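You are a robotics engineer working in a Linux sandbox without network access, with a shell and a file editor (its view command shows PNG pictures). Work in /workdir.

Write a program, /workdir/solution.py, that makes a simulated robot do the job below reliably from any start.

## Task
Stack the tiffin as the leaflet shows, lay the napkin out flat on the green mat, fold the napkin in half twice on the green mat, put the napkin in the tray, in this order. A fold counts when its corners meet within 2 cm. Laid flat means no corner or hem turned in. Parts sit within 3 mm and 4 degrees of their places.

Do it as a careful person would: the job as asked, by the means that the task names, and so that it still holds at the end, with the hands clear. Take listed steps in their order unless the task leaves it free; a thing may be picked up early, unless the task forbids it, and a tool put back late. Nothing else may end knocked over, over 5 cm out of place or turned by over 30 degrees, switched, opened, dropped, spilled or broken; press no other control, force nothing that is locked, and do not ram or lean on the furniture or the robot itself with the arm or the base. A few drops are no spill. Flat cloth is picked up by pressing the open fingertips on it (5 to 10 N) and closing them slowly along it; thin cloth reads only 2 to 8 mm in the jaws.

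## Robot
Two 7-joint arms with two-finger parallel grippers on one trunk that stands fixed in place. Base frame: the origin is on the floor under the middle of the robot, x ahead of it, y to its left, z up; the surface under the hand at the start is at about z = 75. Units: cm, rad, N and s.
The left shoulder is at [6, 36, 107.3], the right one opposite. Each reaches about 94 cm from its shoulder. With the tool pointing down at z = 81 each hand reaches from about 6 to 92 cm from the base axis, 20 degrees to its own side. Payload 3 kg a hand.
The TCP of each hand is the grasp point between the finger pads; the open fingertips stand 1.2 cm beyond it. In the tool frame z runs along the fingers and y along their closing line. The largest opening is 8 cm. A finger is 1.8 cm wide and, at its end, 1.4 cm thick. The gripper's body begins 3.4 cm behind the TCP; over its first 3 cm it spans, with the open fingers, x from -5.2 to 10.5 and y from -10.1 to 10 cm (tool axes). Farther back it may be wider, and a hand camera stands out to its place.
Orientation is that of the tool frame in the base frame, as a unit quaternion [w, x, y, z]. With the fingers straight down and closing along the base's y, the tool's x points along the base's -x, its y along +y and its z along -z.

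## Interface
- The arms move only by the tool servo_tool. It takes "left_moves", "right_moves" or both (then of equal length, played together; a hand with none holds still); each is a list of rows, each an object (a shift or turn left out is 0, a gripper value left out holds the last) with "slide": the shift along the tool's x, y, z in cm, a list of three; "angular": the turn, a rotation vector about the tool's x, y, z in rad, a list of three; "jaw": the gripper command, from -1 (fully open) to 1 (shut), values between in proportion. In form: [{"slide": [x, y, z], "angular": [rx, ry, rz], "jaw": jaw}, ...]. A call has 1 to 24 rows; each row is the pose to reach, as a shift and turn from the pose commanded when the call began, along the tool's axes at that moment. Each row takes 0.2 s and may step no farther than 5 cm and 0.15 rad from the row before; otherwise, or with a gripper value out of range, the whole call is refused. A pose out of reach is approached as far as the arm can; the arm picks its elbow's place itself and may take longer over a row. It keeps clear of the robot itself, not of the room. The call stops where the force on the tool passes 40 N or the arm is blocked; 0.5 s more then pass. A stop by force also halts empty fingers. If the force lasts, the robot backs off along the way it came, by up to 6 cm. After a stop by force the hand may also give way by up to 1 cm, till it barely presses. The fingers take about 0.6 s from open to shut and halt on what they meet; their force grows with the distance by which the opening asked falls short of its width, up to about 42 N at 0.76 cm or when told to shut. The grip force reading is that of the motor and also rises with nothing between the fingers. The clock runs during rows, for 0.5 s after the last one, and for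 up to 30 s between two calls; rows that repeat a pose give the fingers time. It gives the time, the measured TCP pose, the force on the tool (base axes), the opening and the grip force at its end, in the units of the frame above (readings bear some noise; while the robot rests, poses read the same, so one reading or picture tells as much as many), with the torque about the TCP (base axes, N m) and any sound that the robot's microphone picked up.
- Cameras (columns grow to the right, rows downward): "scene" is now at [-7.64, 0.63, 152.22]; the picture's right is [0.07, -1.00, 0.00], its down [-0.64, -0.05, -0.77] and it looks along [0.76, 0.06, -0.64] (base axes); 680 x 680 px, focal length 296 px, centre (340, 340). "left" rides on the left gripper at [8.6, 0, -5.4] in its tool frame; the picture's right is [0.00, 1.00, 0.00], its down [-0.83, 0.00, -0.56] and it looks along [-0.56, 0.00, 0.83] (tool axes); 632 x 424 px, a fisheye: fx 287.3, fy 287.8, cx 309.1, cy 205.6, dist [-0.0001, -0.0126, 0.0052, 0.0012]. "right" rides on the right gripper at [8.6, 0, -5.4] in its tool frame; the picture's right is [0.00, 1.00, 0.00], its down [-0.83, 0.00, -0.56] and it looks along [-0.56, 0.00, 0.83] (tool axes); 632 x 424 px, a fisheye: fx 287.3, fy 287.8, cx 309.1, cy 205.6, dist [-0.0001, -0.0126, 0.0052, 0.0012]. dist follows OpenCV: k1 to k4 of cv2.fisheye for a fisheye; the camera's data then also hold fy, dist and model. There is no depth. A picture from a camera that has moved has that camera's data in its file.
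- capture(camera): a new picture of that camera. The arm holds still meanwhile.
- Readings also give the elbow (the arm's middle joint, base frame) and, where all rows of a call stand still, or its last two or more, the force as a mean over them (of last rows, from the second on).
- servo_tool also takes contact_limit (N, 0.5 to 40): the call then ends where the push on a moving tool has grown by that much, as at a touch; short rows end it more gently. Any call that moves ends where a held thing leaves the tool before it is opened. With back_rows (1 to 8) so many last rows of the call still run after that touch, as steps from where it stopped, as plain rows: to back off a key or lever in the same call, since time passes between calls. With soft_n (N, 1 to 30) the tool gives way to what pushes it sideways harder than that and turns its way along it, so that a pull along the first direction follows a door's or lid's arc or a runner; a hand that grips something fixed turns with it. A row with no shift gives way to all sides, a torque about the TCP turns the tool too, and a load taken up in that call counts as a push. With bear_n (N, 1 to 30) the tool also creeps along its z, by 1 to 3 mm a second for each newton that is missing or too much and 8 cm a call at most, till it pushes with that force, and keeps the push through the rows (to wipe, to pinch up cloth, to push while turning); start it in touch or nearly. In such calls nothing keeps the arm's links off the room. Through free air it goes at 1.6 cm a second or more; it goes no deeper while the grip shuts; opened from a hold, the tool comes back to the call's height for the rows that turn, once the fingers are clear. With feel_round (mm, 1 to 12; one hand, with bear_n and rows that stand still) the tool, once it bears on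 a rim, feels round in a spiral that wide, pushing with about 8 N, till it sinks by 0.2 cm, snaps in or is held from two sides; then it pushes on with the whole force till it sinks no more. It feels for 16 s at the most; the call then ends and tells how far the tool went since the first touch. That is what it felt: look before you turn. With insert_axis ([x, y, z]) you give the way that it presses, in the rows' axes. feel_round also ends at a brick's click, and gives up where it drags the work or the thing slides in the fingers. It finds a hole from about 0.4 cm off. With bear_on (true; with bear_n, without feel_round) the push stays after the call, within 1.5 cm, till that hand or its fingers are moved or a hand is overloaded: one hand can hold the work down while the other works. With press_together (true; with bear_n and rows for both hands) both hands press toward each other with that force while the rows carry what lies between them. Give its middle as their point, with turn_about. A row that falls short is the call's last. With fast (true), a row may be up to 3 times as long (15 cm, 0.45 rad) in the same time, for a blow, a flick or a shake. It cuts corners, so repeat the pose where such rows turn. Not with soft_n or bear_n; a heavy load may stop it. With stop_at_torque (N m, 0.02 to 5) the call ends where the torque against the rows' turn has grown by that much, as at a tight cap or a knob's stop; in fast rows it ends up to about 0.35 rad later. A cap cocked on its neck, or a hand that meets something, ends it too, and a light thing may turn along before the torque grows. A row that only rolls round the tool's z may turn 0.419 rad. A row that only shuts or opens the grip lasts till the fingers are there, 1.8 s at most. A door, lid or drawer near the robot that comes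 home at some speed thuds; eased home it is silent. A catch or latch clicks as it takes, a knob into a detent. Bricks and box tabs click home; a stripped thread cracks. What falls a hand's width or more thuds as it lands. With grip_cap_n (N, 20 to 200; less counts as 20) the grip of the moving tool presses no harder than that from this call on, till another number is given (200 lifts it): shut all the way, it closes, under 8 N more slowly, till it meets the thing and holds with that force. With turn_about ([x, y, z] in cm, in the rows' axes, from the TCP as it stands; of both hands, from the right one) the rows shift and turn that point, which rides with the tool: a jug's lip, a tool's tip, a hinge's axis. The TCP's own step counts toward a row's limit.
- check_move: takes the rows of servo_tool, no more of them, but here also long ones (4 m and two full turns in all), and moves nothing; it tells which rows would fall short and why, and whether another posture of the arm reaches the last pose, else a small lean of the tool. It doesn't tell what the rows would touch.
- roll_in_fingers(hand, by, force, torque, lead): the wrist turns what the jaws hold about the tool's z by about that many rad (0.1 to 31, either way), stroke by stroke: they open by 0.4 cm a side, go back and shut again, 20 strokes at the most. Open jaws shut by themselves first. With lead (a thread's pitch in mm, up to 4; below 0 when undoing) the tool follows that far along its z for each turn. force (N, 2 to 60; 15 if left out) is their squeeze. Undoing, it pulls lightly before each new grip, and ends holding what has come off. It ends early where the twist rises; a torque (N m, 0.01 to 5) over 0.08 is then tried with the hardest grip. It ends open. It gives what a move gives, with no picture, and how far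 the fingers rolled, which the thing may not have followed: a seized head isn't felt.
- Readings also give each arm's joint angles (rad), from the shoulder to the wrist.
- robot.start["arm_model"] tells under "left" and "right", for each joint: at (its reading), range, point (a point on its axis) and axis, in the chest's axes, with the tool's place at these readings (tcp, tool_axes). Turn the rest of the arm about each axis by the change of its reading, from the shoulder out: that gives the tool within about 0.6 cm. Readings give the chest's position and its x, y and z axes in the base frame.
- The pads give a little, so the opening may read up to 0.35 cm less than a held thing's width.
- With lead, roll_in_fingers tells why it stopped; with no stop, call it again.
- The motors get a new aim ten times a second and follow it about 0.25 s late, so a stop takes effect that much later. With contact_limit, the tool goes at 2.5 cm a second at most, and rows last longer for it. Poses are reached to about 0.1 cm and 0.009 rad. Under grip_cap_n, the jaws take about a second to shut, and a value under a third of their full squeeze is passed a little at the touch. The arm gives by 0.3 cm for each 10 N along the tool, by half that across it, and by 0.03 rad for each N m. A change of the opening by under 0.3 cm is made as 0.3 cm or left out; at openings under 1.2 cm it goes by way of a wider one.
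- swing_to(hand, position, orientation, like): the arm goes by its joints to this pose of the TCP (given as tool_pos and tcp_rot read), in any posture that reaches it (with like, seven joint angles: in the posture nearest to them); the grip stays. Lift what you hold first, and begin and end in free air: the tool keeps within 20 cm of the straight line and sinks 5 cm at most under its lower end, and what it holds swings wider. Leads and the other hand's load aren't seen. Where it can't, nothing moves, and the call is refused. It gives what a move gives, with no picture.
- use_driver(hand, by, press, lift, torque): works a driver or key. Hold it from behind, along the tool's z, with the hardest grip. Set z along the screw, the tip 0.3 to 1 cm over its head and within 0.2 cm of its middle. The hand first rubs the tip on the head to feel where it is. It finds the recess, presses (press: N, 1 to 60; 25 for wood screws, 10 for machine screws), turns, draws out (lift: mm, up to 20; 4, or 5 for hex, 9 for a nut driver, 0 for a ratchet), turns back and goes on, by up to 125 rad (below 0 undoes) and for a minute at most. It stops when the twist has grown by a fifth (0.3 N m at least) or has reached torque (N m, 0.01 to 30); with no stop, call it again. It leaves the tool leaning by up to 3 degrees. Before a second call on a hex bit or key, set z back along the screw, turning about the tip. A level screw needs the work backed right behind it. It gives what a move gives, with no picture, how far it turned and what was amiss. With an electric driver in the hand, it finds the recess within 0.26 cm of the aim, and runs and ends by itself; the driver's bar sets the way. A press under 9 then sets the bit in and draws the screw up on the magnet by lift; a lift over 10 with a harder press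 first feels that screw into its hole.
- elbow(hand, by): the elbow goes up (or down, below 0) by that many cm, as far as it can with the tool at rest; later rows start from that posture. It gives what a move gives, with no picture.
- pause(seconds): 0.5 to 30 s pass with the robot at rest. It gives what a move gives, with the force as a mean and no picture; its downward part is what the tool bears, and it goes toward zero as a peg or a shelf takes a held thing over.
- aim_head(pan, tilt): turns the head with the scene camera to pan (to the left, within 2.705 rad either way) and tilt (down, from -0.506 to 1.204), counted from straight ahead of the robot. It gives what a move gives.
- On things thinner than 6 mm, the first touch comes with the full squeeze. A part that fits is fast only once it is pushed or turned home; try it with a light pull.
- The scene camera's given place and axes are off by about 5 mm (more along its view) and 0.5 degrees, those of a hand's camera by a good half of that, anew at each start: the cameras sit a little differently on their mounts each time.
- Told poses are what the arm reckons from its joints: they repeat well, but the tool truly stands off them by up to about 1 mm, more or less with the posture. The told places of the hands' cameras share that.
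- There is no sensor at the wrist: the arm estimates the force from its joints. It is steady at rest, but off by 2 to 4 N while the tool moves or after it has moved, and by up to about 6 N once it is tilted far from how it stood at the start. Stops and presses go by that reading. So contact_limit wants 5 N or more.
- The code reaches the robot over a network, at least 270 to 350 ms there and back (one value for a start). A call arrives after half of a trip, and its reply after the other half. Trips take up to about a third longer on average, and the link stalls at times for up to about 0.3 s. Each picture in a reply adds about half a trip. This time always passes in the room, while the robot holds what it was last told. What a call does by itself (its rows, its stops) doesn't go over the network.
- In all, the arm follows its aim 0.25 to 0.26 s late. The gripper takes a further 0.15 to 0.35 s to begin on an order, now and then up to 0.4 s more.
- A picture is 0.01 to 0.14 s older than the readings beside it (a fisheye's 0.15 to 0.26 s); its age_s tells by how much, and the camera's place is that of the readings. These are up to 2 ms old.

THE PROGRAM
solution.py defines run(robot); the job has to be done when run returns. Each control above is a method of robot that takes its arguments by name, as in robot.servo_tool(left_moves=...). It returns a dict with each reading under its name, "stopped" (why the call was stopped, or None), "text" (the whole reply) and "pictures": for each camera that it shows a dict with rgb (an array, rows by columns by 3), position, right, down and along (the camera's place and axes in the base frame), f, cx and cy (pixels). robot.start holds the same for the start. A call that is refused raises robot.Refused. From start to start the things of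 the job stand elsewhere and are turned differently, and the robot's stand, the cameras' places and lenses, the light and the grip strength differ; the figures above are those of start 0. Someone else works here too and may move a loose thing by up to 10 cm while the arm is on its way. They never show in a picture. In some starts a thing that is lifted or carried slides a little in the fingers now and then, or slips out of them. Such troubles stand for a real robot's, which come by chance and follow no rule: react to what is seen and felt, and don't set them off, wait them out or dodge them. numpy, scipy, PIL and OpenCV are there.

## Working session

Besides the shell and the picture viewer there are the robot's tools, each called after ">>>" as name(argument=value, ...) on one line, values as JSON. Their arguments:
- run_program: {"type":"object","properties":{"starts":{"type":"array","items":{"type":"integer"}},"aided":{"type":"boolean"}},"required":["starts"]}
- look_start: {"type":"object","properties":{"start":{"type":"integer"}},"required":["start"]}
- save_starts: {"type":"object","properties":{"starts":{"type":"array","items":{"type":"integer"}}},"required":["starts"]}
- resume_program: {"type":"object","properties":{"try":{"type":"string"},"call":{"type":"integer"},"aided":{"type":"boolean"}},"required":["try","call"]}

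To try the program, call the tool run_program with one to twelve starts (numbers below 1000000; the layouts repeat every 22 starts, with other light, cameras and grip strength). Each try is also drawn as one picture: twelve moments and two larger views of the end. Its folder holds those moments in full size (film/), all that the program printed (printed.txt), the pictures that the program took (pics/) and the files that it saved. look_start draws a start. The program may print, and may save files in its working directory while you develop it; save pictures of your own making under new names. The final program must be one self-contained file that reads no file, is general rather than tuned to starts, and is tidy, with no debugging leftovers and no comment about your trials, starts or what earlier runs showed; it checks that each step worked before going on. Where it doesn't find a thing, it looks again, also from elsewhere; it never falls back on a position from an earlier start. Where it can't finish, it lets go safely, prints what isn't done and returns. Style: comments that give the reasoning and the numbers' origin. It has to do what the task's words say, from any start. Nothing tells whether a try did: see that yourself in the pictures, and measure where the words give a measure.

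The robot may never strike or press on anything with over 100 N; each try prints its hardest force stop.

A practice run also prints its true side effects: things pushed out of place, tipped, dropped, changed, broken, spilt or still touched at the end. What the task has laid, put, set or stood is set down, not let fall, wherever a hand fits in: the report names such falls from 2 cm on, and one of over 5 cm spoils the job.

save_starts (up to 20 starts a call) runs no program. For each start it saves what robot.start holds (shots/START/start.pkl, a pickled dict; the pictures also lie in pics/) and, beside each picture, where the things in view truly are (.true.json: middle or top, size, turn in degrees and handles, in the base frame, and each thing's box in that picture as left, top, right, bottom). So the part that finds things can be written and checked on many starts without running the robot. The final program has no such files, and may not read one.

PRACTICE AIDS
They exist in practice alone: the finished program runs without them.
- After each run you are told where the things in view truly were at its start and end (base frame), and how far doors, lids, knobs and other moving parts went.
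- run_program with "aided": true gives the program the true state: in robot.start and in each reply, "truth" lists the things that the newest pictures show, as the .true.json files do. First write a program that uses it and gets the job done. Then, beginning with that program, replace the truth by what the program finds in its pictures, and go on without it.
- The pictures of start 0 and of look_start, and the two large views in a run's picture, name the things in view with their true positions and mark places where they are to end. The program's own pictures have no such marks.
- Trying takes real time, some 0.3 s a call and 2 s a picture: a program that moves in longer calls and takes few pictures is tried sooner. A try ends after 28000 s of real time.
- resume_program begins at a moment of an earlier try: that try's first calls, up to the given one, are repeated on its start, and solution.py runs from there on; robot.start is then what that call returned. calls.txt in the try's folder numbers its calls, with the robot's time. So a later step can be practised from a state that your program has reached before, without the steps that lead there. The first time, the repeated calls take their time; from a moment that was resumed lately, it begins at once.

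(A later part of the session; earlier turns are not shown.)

```bash
mkdir -p /workdir/dev && cd /workdir && cat > dev/base.py <<'EOF'
import math
import numpy as np
import cv2
from scipy.spatial.transform import Rotation as Rot

DOWN = np.array([[-1.0, 0, 0], [0, 1.0, 0], [0, 0, -1.0]])
CAM_IN_TOOL = np.array([8.6, 0, -5.4])


def rz(a):
    return Rot.from_rotvec([0, 0, a]).as_matrix()


def rot(axis, a):
    axis = np.asarray(axis, float)
    return Rot.from_rotvec(axis / np.linalg.norm(axis) * a).as_matrix()


def down(yaw=0.0, pitch=0.0, roll=0.0):
    """yaw about base z; pitch>0: fingers point forward (away from camera side)."""
    return rz(yaw) @ rot([0, 1, 0], -pitch) @ rot([1, 0, 0], roll) @ DOWN


def q2m(q):
    return Rot.from_quat([q[1], q[2], q[3], q[0]]).as_matrix()


def m2q(m):
    x, y, z, w = Rot.from_matrix(m).as_quat()
    return [float(w), float(x), float(y), float(z)]


def jaw_of(width):
    return float(np.clip(1 - width / 4.0, -1, 1))


class Bot:
    def __init__(self, robot):
        self.robot = robot
        self.last = robot.start
        self.cmd = {}
        self.sync()

    def sync(self, hands=('left', 'right')):
        for h in hands:
            self.cmd[h] = (self.pos(h), self.ori(h))

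    def pos(self, h):
        return np.array(self.last[h + '_tool_pos'], float)

    def ori(self, h):
        return q2m(self.last[h + '_tcp_rot'])

    def force(self, h):
        return np.array(self.last[h + '_wrist_force'], float)

    def width(self, h):
        return self.last[h + '_gripper_width']

    def call(self, name, **kw):
        r = getattr(self.robot, name)(**kw)
        if 'left_tool_pos' in r:
            self.last = r
        return r

    def rows(self, h, poses):
        p0, R0 = self.cmd[h]
        out = []
        for p, R, w in poses:
            row = {'slide': [float(v) for v in R0.T @ (p - p0)],
                   'angular': [float(v) for v in Rot.from_matrix(R0.T @ R).as_rotvec()]}
            if w is not None:
                row['jaw'] = jaw_of(w)
            out.append(row)
        return out

    def play(self, paths, **kw):
        n = max(len(v) for v in paths.values())
        paths = {h: list(v) + [v[-1]] * (n - len(v)) for h, v in paths.items()}
        for i in range(0, n, 24):
            part = {h: v[i:i + 24] for h, v in paths.items()}
            r = self.call('servo_tool', **{h + '_moves': self.rows(h, v) for h, v in part.items()}, **kw)
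            for h, v in part.items():
                self.cmd[h] = (np.array(v[-1][0], float), v[-1][1])
                if r['stopped'] or 'bear_n' in kw or np.linalg.norm(self.pos(h) - v[-1][0]) > 0.6:
                    self.sync([h])
            if r['stopped']:
                break
        return r

    def line(self, a, b, w=None, step=4.0, turn=0.13, n=None):
        (p0, R0), (p1, R1) = a, b
        p1 = np.array(p1, float)
        rv = Rot.from_matrix(R0.T @ R1).as_rotvec()
        if n is None:
            n = max(1, int(math.ceil(max(np.linalg.norm(p1 - p0) / step, np.linalg.norm(rv) / turn))))
        return [(p0 + (p1 - p0) * k / n, R0 @ Rot.from_rotvec(rv * k / n).as_matrix(), w) for k in range(1, n + 1)]

    def go(self, h, p=None, R=None, w=None, step=4.0, turn=0.13, **kw):
        p = self.cmd[h][0] if p is None else p
        R = self.cmd[h][1] if R is None else R
        return self.play({h: self.line(self.cmd[h], (p, R), w, step, turn)}, **kw)

    def grip(self, h, w, n=1, **kw):
        return self.play({h: [(self.cmd[h][0], self.cmd[h][1], w)] * n}, **kw)

    def snap(self, cam):
        return self.robot.capture(camera=cam)['pictures'][cam]

    def say(self, tag, h):
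        r = self.last
        print(tag, 't', r['time_s'], 'pos', r[h + '_tool_pos'], 'F', r[h + '_wrist_force'], 'T', r[h + '_wrist_torque'], 'w', r[h + '_gripper_width'], 'gf', r[h + '_finger_force'], 'stop', r['stopped'])
EOF
cat > dev/e1.py <<'EOF'
def run(robot):
    b = Bot(robot)
    r = b.go('right', [62, -4, 100], down(0, 0.55))
    print(r['text']); print(r.keys(), r.get('pictures', {}).keys())
    r = robot.capture(camera='right'); print(r['text'], r.keys())
    b.go('right', [74, 12, 98], down(0, 0.55)) if False else None
    b.go('right', [76, -4, 97], down(0, 0.6)); b.snap('right')
    b.go('right', [70, -25, 100], down(0, 0)); 
    b.go('left', [60, 25, 104], down(0, 0.2))
    b.go('left', [76, 14, 97], down(0, 0.6)); b.snap('left')
    b.go('left', [76, 12, 88], down(0, 0.8)); b.snap('left')
    b.go('left', [76, 2, 88], down(0, 0.8)); b.snap('left')
    b.go('left', [70, 12, 100], down(0, 0.0))
    b.go('left', [52, 27, 96], down(0, 0)); b.snap('left')
    b.go('left', [44, 27, 88], down(0, 0.3)); b.snap('left')
    b.go('left', [44, 27, 82], down(0, 0.6)); b.snap('left')
    b.go('left', [44, 27, 98], down(0, 0.0))
    b.go('left', [58.7, 12, 98], down(1.57, 0.0)); b.snap('left')
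    b.go('left', [58.7, 14, 84], down(1.57, 0.5)); b.snap('left')
    b.go('left', [58.7, 14, 98], down(1.0, 0.0))
    b.go('left', [66, 42, 96], down(0, 0.0))
    b.go('left', [66, 43, 86], down(0, 0.0)); b.snap('left')
    b.go('left', [82, 38, 84], down(0, 0.2)); b.snap('left')
    b.go('right', [80, -34, 92], down(0, -0.2)); b.snap('right')
    b.go('right', [78, -34, 86], down(0, 0)); b.snap('right')
    b.snap('scene')
    print(b.last['text'])
EOF
cat dev/base.py dev/e1.py > solution.py
```

```text
(no output)
```

>>> run_program(starts=[0], aided=true)

```text
start 0: the program ran to its end; ended at 51 s after 35 calls; force stops 0; side effects: none; picture: runs/003_start0/film.png
truly, at the start (base frame, cm): rice tin middle [54.9, 39.4, 77.3], turned -90.0 degrees; dal tin middle [72.2, 27.0, 77.3], turned -91.0 degrees; stew tin middle [66.4, 43.2, 77.3], turned -89.0 degrees; tiffin lid middle [85.0, 38.6, 76.7], turned -87.0 degrees; napkin middle [84.3, -33.9, 76.7], its own corners [[83.0, -24.0, 75.3], [88.5, -30.8, 75.1], [91.6, -40.3, 75.1], [76.8, -33.1, 75.1]], 26% lying open; green mat top [66.5, 2.5, 75.2], turned 90.0 degrees; tray top [56.5, -30.0, 75.5], turned -106.0 degrees; tiffin carrier middle [58.7, 27.0, 82.0], turned -90.0 degrees; tray middle [56.5, -30.0, 76.4], turned -106.0 degrees; spice scoop middle [59.0, 58.0, 75.5], turned -20.0 degrees; salt cup middle [58.0, 66.5, 77.0], turned -90.0 degrees
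truly, at the end (base frame, cm): rice tin middle [54.9, 39.4, 77.3], turned -90.0 degrees; dal tin middle [72.2, 27.0, 77.3], turned -91.0 degrees; stew tin middle [66.4, 43.2, 77.3], turned -89.0 degrees; tiffin lid middle [85.0, 38.6, 76.7], turned -87.0 degrees; napkin middle [84.3, -33.9, 76.7], its own corners [[83.0, -24.0, 75.3], [88.5, -30.8, 75.1], [91.6, -40.3, 75.1], [76.8, -33.1, 75.1]], 26% lying open; green mat top [66.5, 2.5, 75.2], turned 90.0 degrees; tray top [56.5, -30.0, 75.5], turned -106.0 degrees; tray middle [56.5, -30.0, 76.4], turned -106.0 degrees; tiffin carrier middle [58.7, 27.0, 82.0], turned -90.0 degrees; spice box lid middle [73.5, 69.0, 76.8], turned -90.0 degrees; tiffin leaflet middle [93.7, 4.5, 88.3], turned -90.0 degrees; salt cup middle [58.0, 66.5, 77.0], turned -90.0 degrees
time_s: 1.7
left_tool_pos: [59.13, 34.82, 104.67]
left_tcp_rot: [0.0, 0.0, 1.0, 0.0]
left_wrist_force: [-0.3, -0.3, -0.6]
left_wrist_torque: [-0.06, 0.04, 0.0]
left_gripper_width: 8.0
left_finger_force: 0.1
left_joint angles: [0.024, -0.023, -0.003, 2.162, 0.0, 1.002, 0.023]
left_elbow: [13.51, 35.8, 139.11]
right_tool_pos: [61.93, -4.04, 100.03]
right_tcp_rot: [0.269, -0.001, 0.963, -0.001]
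right_wrist_force: [0.9, -2.8, 1.3]
right_wrist_torque: [0.41, 0.37, 0.43]
right_gripper_width: 8.0
right_finger_force: 0.2
right_joint angles: [0.494, 0.22, 0.028, 2.115, -0.712, 0.419, 1.121]
right_elbow: [18.99, -28.69, 136.3]
right joints allow a turn about the tool's z of: [1.047, -4.887]
chest position: [-0.01, -0.0, 107.31]
chest axes: [[1.0, 0.0001, 0.0002], [-0.0001, 1.0, 0.0001], [-0.0002, -0.0001, 1.0]]
head pan, tilt: [0.072, 0.696]
dict_keys(['stopped', 'text', 'time_s', 'left_tool_pos', 'left_tcp_rot', 'left_wrist_force', 'left_wrist_torque', 'left_gripper_width', 'left_finger_force', 'left_joint angles', 'left_elbow', 'right_tool_pos', 'right_tcp_rot', 'right_wrist_force', 'right_wrist_torque', 'right_gripper_width', 'right_finger_force', 'right_joint angles', 'right_elbow', "right joints allow a turn about the tool's z of", 'chest position', 'chest axes', 'head pan, tilt', 'truth', 'pictures']) dict_keys([])
taken dict_keys(['stopped', 'text', 'taken', 'truth', 'pictures'])
time_s: 49.9
left_tool_pos: [81.97, 37.94, 83.96]
left_tcp_rot: [0.098, 0.0, 0.995, 0.001]
left_wrist_force: [1.1, 0.1, -2.3]
left_wrist_torque: [-0.01, 0.18, 0.1]
left_gripper_width: 8.0
left_finger_force: 0.1
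left_joint angles: [-2.522, -1.138, 2.218, 1.379, 1.056, 0.923, -0.513]
left_elbow: [34.89, 23.49, 116.1]
right_tool_pos: [78.0, -34.08, 86.01]
right_tcp_rot: [-0.002, -0.001, 1.0, -0.003]
right_wrist_force: [0.2, -0.4, 0.7]
right_wrist_torque: [0.2, 0.13, 0.08]
right_gripper_width: 8.0
right_finger_force: 0.1
right_joint angles: [-0.101, 0.785, 0.164, 1.459, -0.152, 0.913, 0.106]
right_elbow: [34.11, -37.51, 123.89]
right joints allow a turn about the tool's z of: [2.443, -4.014]
chest position: [0.0, 0.01, 107.31]
chest axes: [[1.0, -0.0001, 0.0], [0.0001, 1.0, 0.0], [0.0, 0.0, 1.0]]
head pan, tilt: [0.072, 0.696]
```

```bash
cd /workdir; ls runs/003_start0 runs/003_start0/pics runs/003_start0/film; cat runs/003_start0/calls.txt | head -20; cat > dev/mont.py <<'EOF'
import sys
from PIL import Image, ImageDraw
out=sys.argv[1]; cols=int(sys.argv[2]); sc=float(sys.argv[3]); fs=sys.argv[4:]
ims=[]
for f in fs:
    im=Image.open(f).convert('RGB')
    if f.endswith(('left.png','right.png')): im=im.rotate(180)
    im=im.resize((int(im.width*sc),int(im.height*sc)),Image.LANCZOS)
    ImageDraw.Draw(im).text((3,3),'/'.join(f.split('/')[-3:]),fill=(255,255,0))
    ims.append(im)
w=max(i.width for i in ims);h=max(i.height for i in ims)
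W=Image.new('RGB',(w*cols,h*((len(ims)+cols-1)//cols)))
for k,i in enumerate(ims): W.paste(i,((k%cols)*w,(k//cols)*h))
W.save(out)
EOF
ls runs/003_start0/pics/*.png | head -30
```

```text
runs/003_start0:
calls.txt
film
film.png
pics
printed.txt
solution.py

runs/003_start0/film:
00_0s.png
01_7s.png
02_12s.png
03_18s.png
04_23s.png
05_28s.png
06_28s.png
07_34s.png
08_42s.png
09_48s.png
10_51s.png
11_51s.png

runs/003_start0/pics:
000_left.json
000_left.png
000_right.json
000_right.png
000_scene.json
000_scene.png
002_right.json
002_right.png
004_right.json
004_right.png
009_left.json
009_left.png
012_left.json
012_left.png
014_left.json
014_left.png
018_left.json
018_left.png
021_left.json
021_left.png
024_left.json
024_left.png
028_left.json
028_left.png
030_left.json
030_left.png
035_left.json
035_left.png
037_left.json
037_left.png
040_right.json
040_right.png
042_right.json
042_right.png
043_scene.json
043_scene.png
1 1.7 s servo_tool
2 2.1 s capture
3 3.9 s servo_tool
4 4.3 s capture
5 6.5 s servo_tool
6 8.0 s servo_tool
7 10.1 s servo_tool
8 10.5 s capture
9 12.2 s servo_tool
10 12.6 s capture
11 14.9 s servo_tool
12 15.2 s capture
13 17.7 s servo_tool
14 20.5 s servo_tool
15 20.8 s capture
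16 22.8 s servo_tool
17 23.1 s capture
18 28.0 s servo_tool
19 28.4 s capture
20 30.7 s servo_tool
runs/003_start0/pics/000_left.png
runs/003_start0/pics/000_right.png
runs/003_start0/pics/000_scene.png
runs/003_start0/pics/002_right.png
runs/003_start0/pics/004_right.png
runs/003_start0/pics/009_left.png
runs/003_start0/pics/012_left.png
runs/003_start0/pics/014_left.png
runs/003_start0/pics/018_left.png
runs/003_start0/pics/021_left.png
runs/003_start0/pics/024_left.png
runs/003_start0/pics/028_left.png
runs/003_start0/pics/030_left.png
runs/003_start0/pics/035_left.png
runs/003_start0/pics/037_left.png
runs/003_start0/pics/040_right.png
runs/003_start0/pics/042_right.png
runs/003_start0/pics/043_scene.png
```

```bash
cd /workdir; P=runs/003_start0/pics; python3 dev/mont.py v/a.png 2 1.5 $P/004_right.png $P/009_left.png $P/012_left.png $P/014_left.png; python3 dev/mont.py v/b.png 2 1.5 $P/018_left.png $P/021_left.png $P/024_left.png $P/028_left.png $P/030_left.png $P/035_left.png;  python3 dev/mont.py v/c.png 2 1.5 $P/037_left.png $P/040_right.png $P/042_right.png
```

```text
(no output)
```

View /workdir/v/a.png

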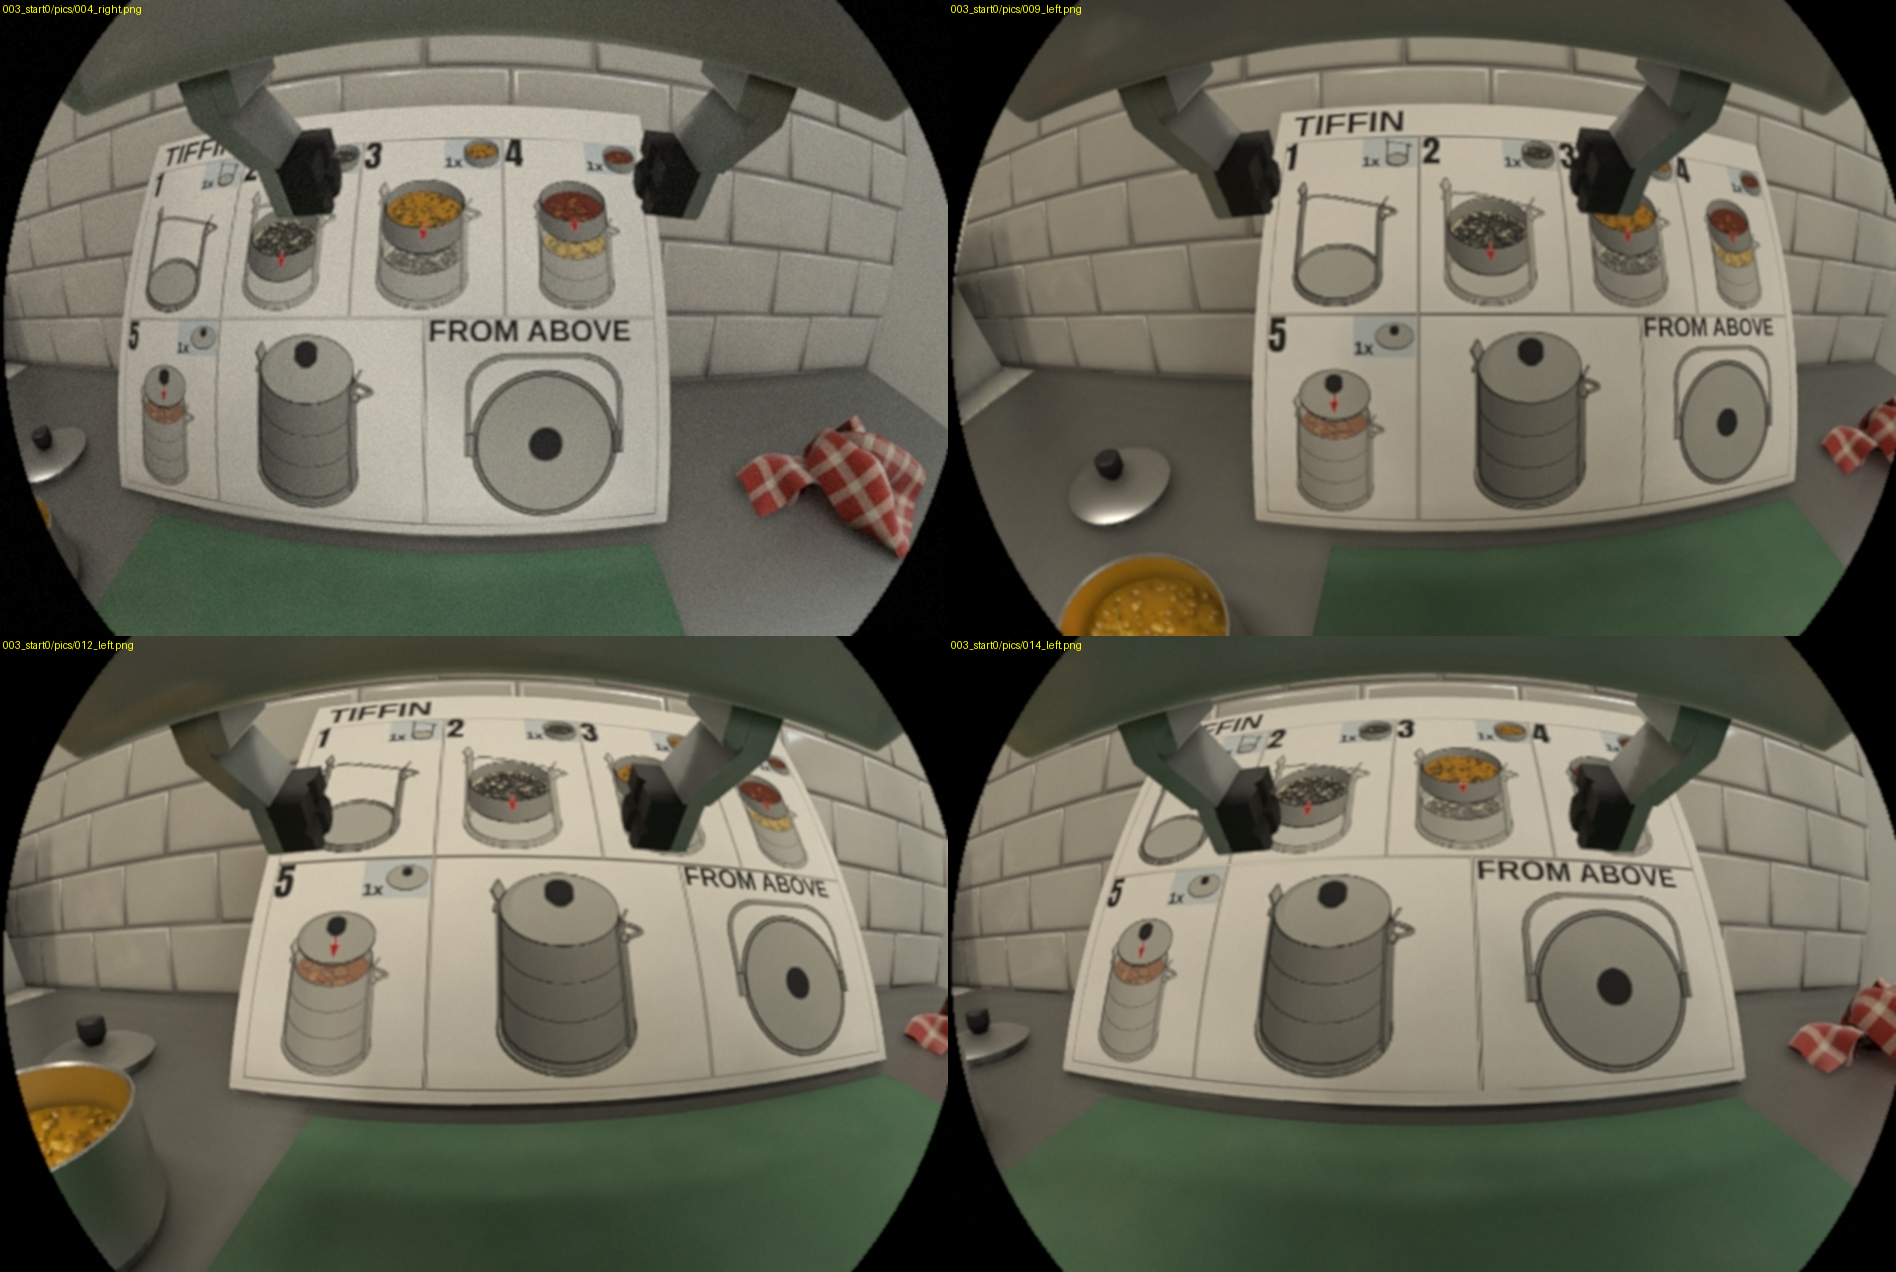

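View /workdir/v/b.png

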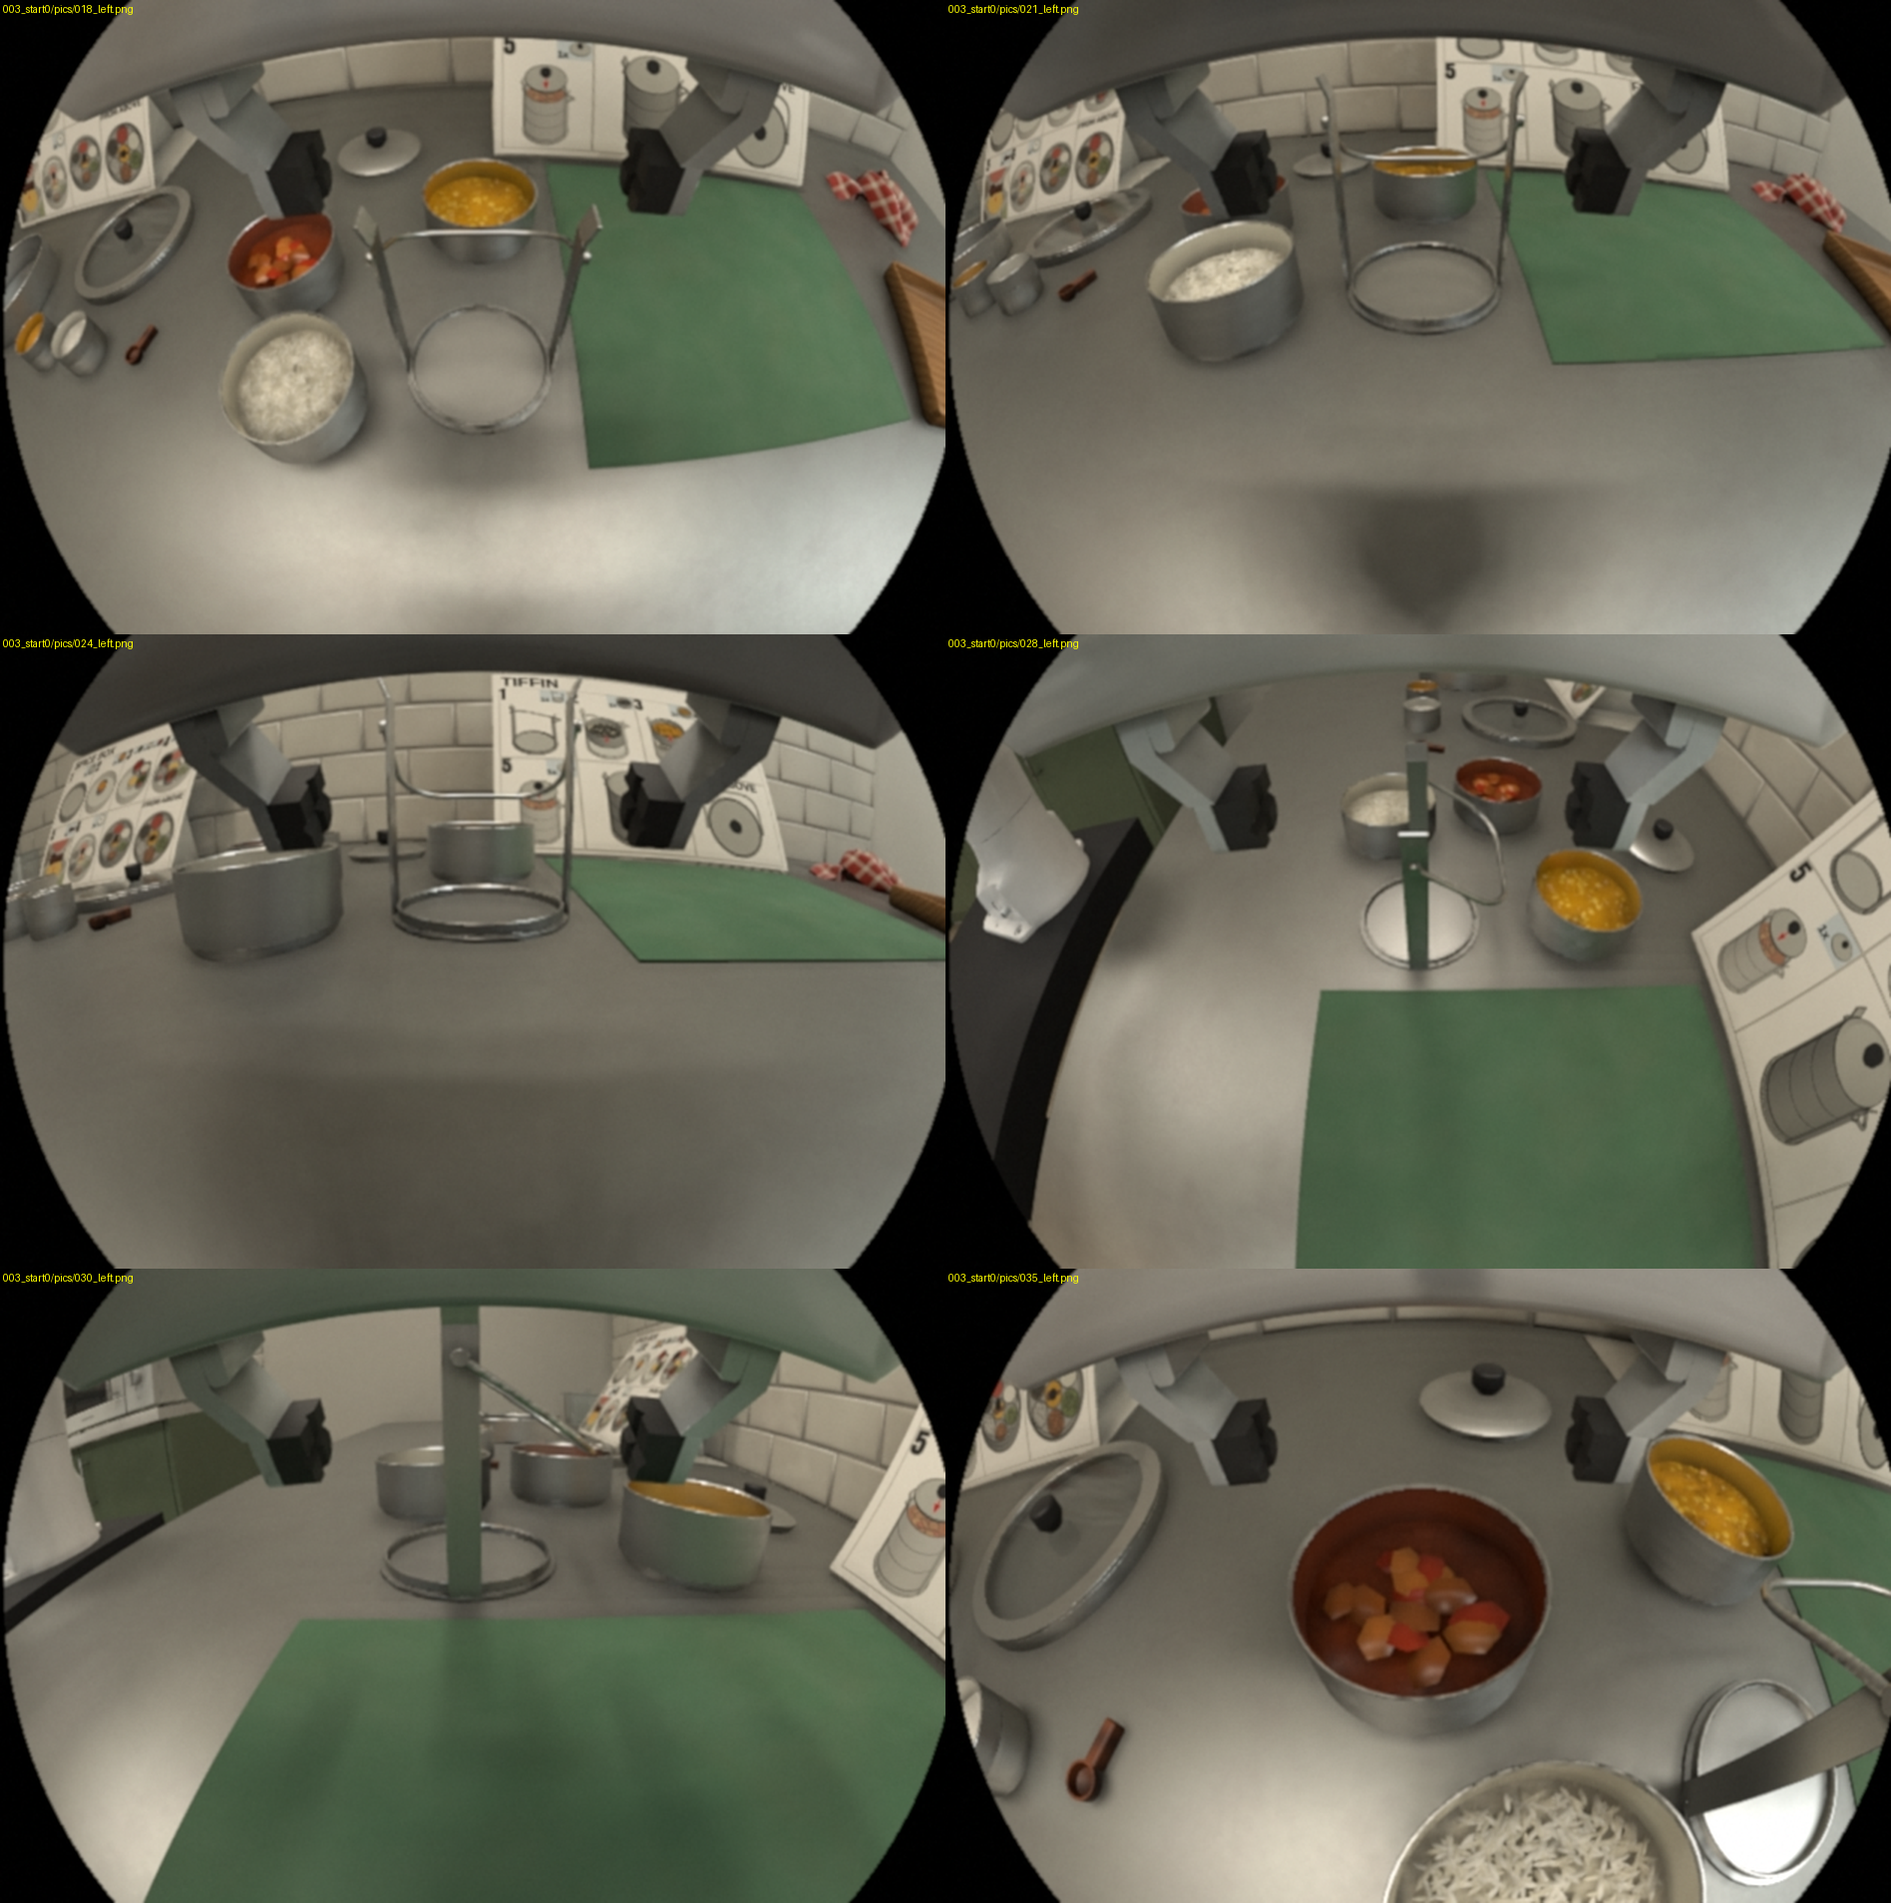

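View /workdir/v/c.png

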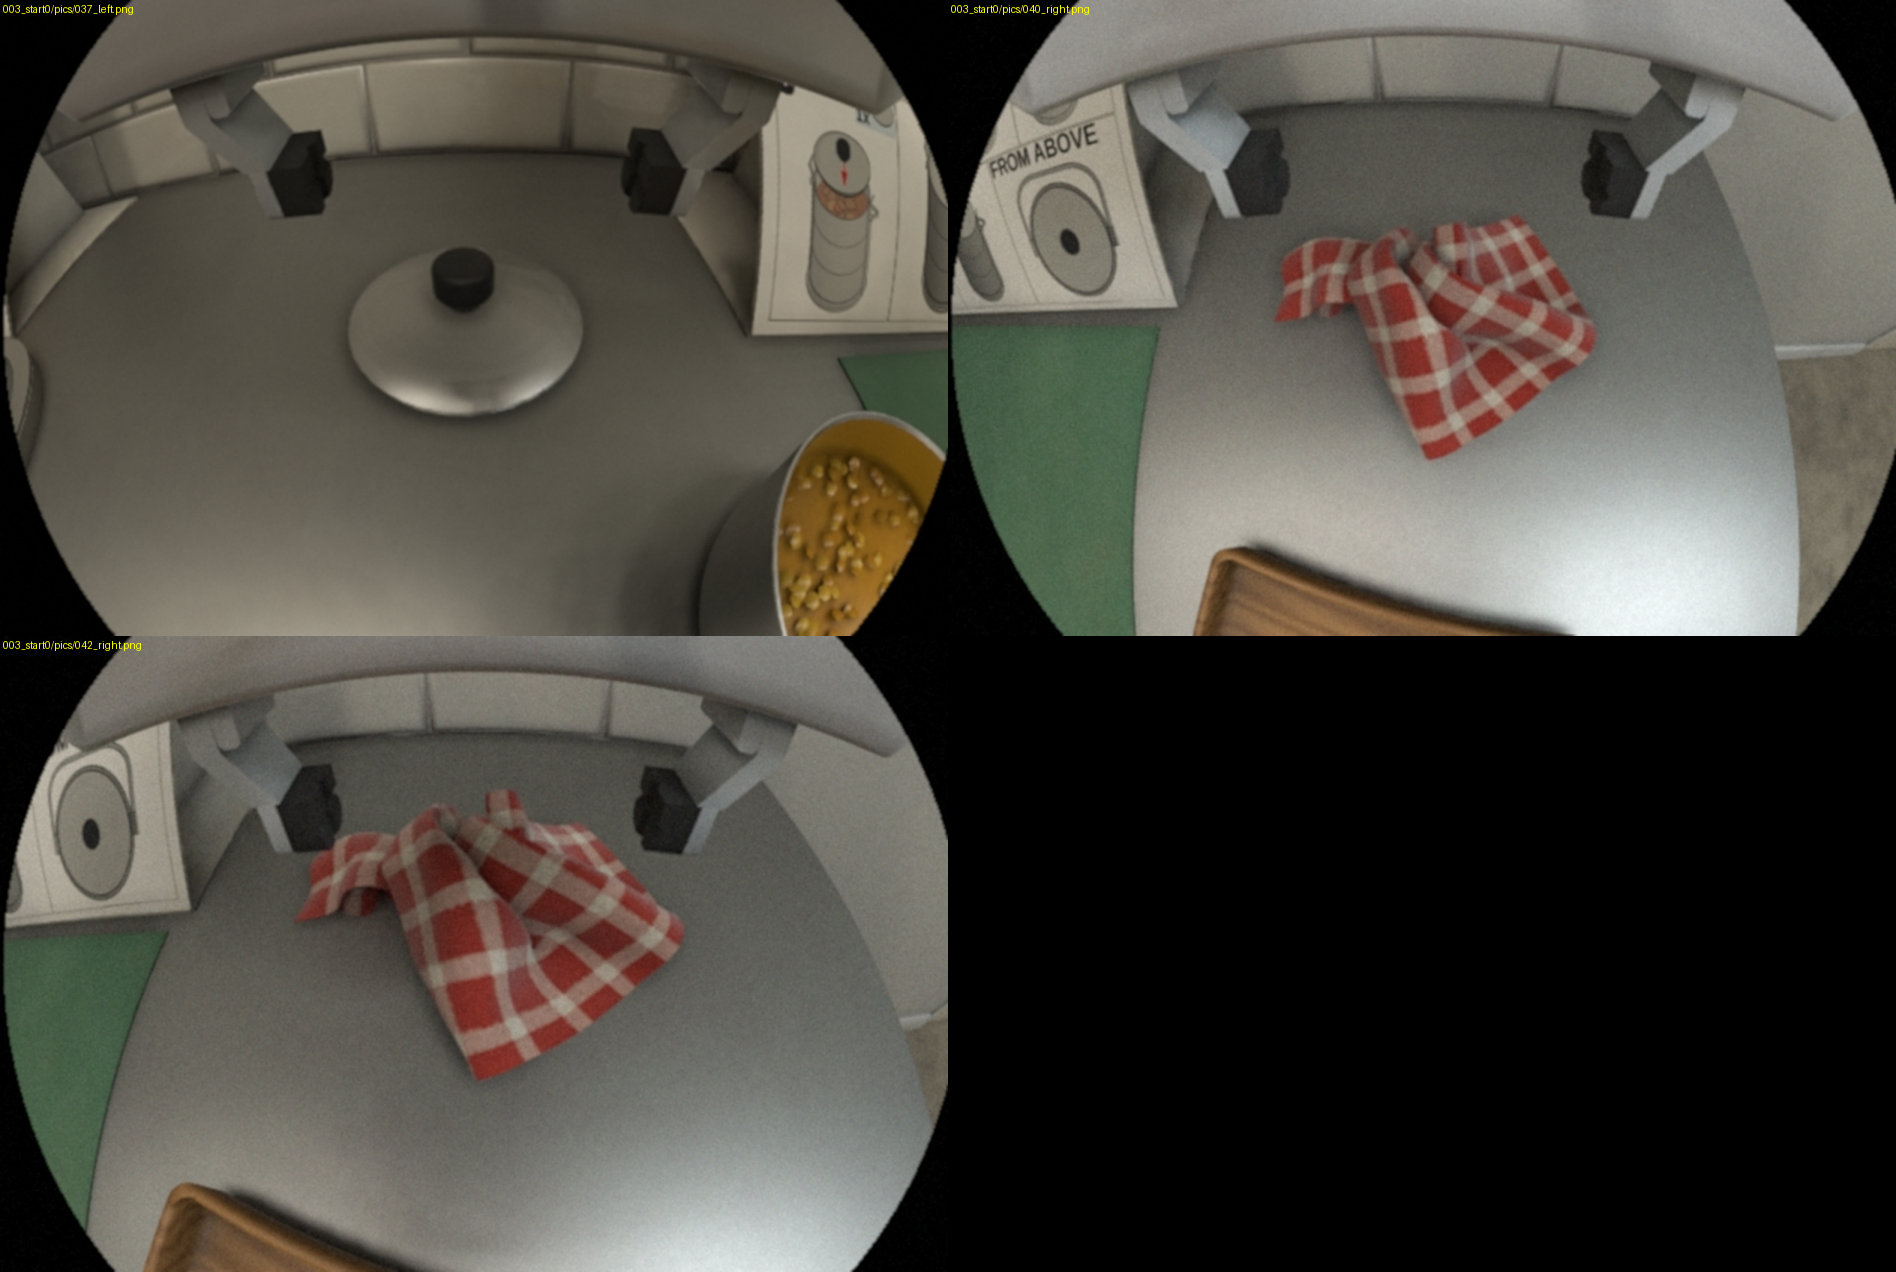

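```bash
cd /workdir; cat > dev/cam.py <<'EOF'
import numpy as np, json, cv2
def load(path):
    path=path.replace('.png','')
    d=json.load(open(path+'.json'))
    for k in ('position','right','down','along'): d[k]=np.array(d[k],float)
    d['rgb']=cv2.imread(path+'.png')[:,:,::-1].copy()
    return d
def project(pic,P):
    P=np.asarray(P,float)
    d=P-pic['position']
    x,y,z=d@pic['right'],d@pic['down'],d@pic['along']
    if pic.get('model')=='fisheye':
        r=np.hypot(x,y)+1e-9; t=np.arctan2(r,z); k=pic['dist']; t2=t*t
        s=t*(1+t2*(k[0]+t2*(k[1]+t2*(k[2]+t2*k[3]))))/r
        return np.stack([pic['cx']+pic['f']*x*s,pic['cy']+pic['fy']*y*s],-1)
    return np.stack([pic['cx']+pic['f']*x/z,pic['cy']+pic['f']*y/z],-1)
def rays(pic,uv):
    uv=np.asarray(uv,float)
    x=(uv[...,0]-pic['cx'])/pic['f']; y=(uv[...,1]-pic['cy'])/pic.get('fy',pic['f'])
    if pic.get('model')=='fisheye':
        rd=np.hypot(x,y)+1e-9; t=rd.copy(); k=pic['dist']
        for _ in range(6):
            t2=t*t; t=rd/(1+t2*(k[0]+t2*(k[1]+t2*(k[2]+t2*k[3]))))
        x,y,z=x*np.sin(t)/rd,y*np.sin(t)/rd,np.cos(t)
    else: z=np.ones_like(x)
    d=x[...,None]*pic['right']+y[...,None]*pic['down']+z[...,None]*pic['along']
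    return d/np.linalg.norm(d,axis=-1,keepdims=True)
def on_plane(pic,uv,z):
    d=rays(pic,uv); return pic['position']+d*((z-pic['position'][2])/d[...,2])[...,None]
def tri(obs):
    A=np.zeros((3,3));b=np.zeros(3)
    for pic,uv in obs:
        d=rays(pic,np.array([uv],float))[0]; M=np.eye(3)-np.outer(d,d); A+=M; b+=M@pic['position']
    return np.linalg.solve(A,b)
EOF
cat > /tmp/m.py <<'EOF'
import sys; sys.path.insert(0,'dev')
from cam import *
P='runs/003_start0/pics/'
L={k:load(P+k) for k in ['018_left','021_left','024_left','028_left','030_left','035_left','037_left']}
def px(x,y,ox,oy): return (631-(x-ox)/1.5+0.17,423-(y-oy)/1.5+0.17)
# handle crossbar middle
print('bar',tri([(L['018_left'],px(481,233,0,0)),(L['021_left'],px(1430,158,948,0)),(L['024_left'],px(483,799,0,636))]))
print('bar',tri([(L['028_left'],px(1507,890,948,636)),(L['030_left'],px(600,1452,0,1272))]))
print('pivotR',tri([(L['018_left'],px(588,257,0,0)),(L['021_left'],px(1524,123,948,0)),(L['028_left'],px(1417,870,948,636)),(L['030_left'],px(461,1359,0,1272))]))
print('pivotL',tri([(L['018_left'],px(371,257,0,0)),(L['021_left'],px(1329,121,948,0)),(L['024_left'],px(383,730,0,636))]))
print('topR',tri([(L['018_left'],px(601,216,0,0)),(L['021_left'],px(1527,75,948,0)),(L['028_left'],px(1417,836,948,636))]))
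# side view of carrier: rectify onto plane x=58.7
def rect(pic,fn,w,h):
    u,v=np.meshgrid(np.arange(w),np.arange(h)); uv=project(pic,fn(u,v)).astype(np.float32)
    return cv2.remap(pic['rgb'],uv[...,0],uv[...,1],cv2.INTER_CUBIC)
s=40
a=rect(L['024_left'],lambda u,v:np.stack([58.7+0*u,35-u/s,90-v/s],-1),16*s,17*s)
b=rect(L['021_left'],lambda u,v:np.stack([58.7+0*u,35-u/s,90-v/s],-1),16*s,17*s)
c=rect(L['018_left'],lambda u,v:np.stack([58.7+8-v/s,35-u/s,75.8+0*u],-1),16*s,17*s)
W=np.hstack([a,b,c]).copy()
for i in range(0,W.shape[1],s): cv2.line(W,(i,0),(i,8),(255,255,0))
for i in range(0,W.shape[0],s):
    for o in range(3): cv2.line(W,(o*16*s,i),(o*16*s+8,i),(255,255,0))
cv2.imwrite('v/a.png',W[:,:,::-1])
EOF
python3 /tmp/m.py; python3 -c "
import json
for s in range(24):
    for t in json.load(open(f'shots/{s}/pics/000_right.true.json'))['things']:
        if t['name']=='napkin': print(s,t['own_corners'])
"
```

```text
bar [64.40381629 27.09280791 81.81072871]
bar [64.16446348 24.02133224 82.14936635]
pivotR [57.95867202 21.81628444 86.10422109]
pivotL [58.34848352 32.66271972 85.98408084]
topR [58.08083793 21.72562108 88.75985488]
0 [[83.0, -24.0, 75.3], [88.5, -30.8, 75.1], [91.6, -40.3, 75.1], [76.8, -33.1, 75.1]]
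1 [[83.0, -34.0, 75.3], [88.5, -40.8, 75.1], [91.6, -50.3, 75.1], [76.8, -43.1, 75.1]]
2 [[83.0, -24.0, 75.3], [88.5, -30.8, 75.1], [91.6, -40.3, 75.1], [76.8, -33.1, 75.1]]
3 [[83.0, -24.0, 75.3], [88.5, -30.8, 75.1], [91.6, -40.3, 75.1], [76.8, -33.1, 75.1]]
4 [[83.0, -24.0, 75.3], [88.5, -30.8, 75.1], [91.6, -40.3, 75.1], [76.8, -33.1, 75.1]]
5 [[83.0, -24.0, 75.3], [88.5, -30.8, 75.1], [91.6, -40.3, 75.1], [76.8, -33.1, 75.1]]
6 [[83.0, -14.0, 75.3], [88.5, -20.8, 75.1], [91.6, -30.3, 75.1], [76.8, -23.1, 75.1]]
7 [[83.0, -14.0, 75.3], [88.5, -20.8, 75.1], [91.6, -30.3, 75.1], [76.8, -23.1, 75.1]]
8 [[83.0, -24.0, 75.3], [88.5, -30.8, 75.1], [91.6, -40.3, 75.1], [76.8, -33.1, 75.1]]
9 [[83.0, -14.0, 75.3], [88.5, -20.8, 75.1], [91.6, -30.3, 75.1], [76.8, -23.1, 75.1]]
10 [[83.0, -24.0, 75.3], [88.5, -30.8, 75.1], [91.6, -40.3, 75.1], [76.8, -33.1, 75.1]]
11 [[83.0, -14.0, 75.3], [88.5, -20.8, 75.1], [91.6, -30.3, 75.1], [76.8, -23.1, 75.1]]
12 [[83.0, -14.0, 75.3], [88.5, -20.9, 75.1], [91.6, -30.3, 75.1], [76.7, -23.1, 75.1]]
13 [[83.0, -24.0, 75.3], [88.5, -30.9, 75.1], [91.6, -40.3, 75.1], [76.7, -33.1, 75.1]]
14 [[83.0, -24.0, 75.3], [88.5, -30.8, 75.1], [91.6, -40.3, 75.1], [76.8, -33.1, 75.1]]
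15 [[83.0, -24.0, 75.3], [88.5, -30.8, 75.1], [91.6, -40.3, 75.1], [76.8, -33.1, 75.1]]
16 [[83.0, -14.0, 75.3], [88.5, -20.9, 75.1], [91.6, -30.3, 75.1], [76.7, -23.1, 75.1]]
17 [[83.0, -24.0, 75.3], [88.5, -30.8, 75.1], [91.6, -40.3, 75.1], [76.8, -33.1, 75.1]]
18 [[83.0, -14.0, 75.3], [88.5, -20.9, 75.1], [91.6, -30.3, 75.1], [76.7, -23.1, 75.1]]
19 [[83.0, -4.0, 75.3], [88.5, -10.8, 75.1], [91.6, -20.3, 75.1], [76.8, -13.1, 75.1]]
20 [[83.0, -14.0, 75.3], [88.5, -20.9, 75.1], [91.6, -30.3, 75.1], [76.7, -23.1, 75.1]]
21 [[83.0, -24.0, 75.3], [88.5, -30.8, 75.1], [91.6, -40.3, 75.1], [76.8, -33.1, 75.1]]
22 [[83.0, -24.0, 75.3], [88.5, -30.8, 75.1], [91.6, -40.3, 75.1], [76.8, -33.1, 75.1]]
23 [[83.0, -34.0, 75.3], [88.5, -40.9, 75.1], [91.6, -50.3, 75.1], [76.7, -43.1, 75.1]]
```

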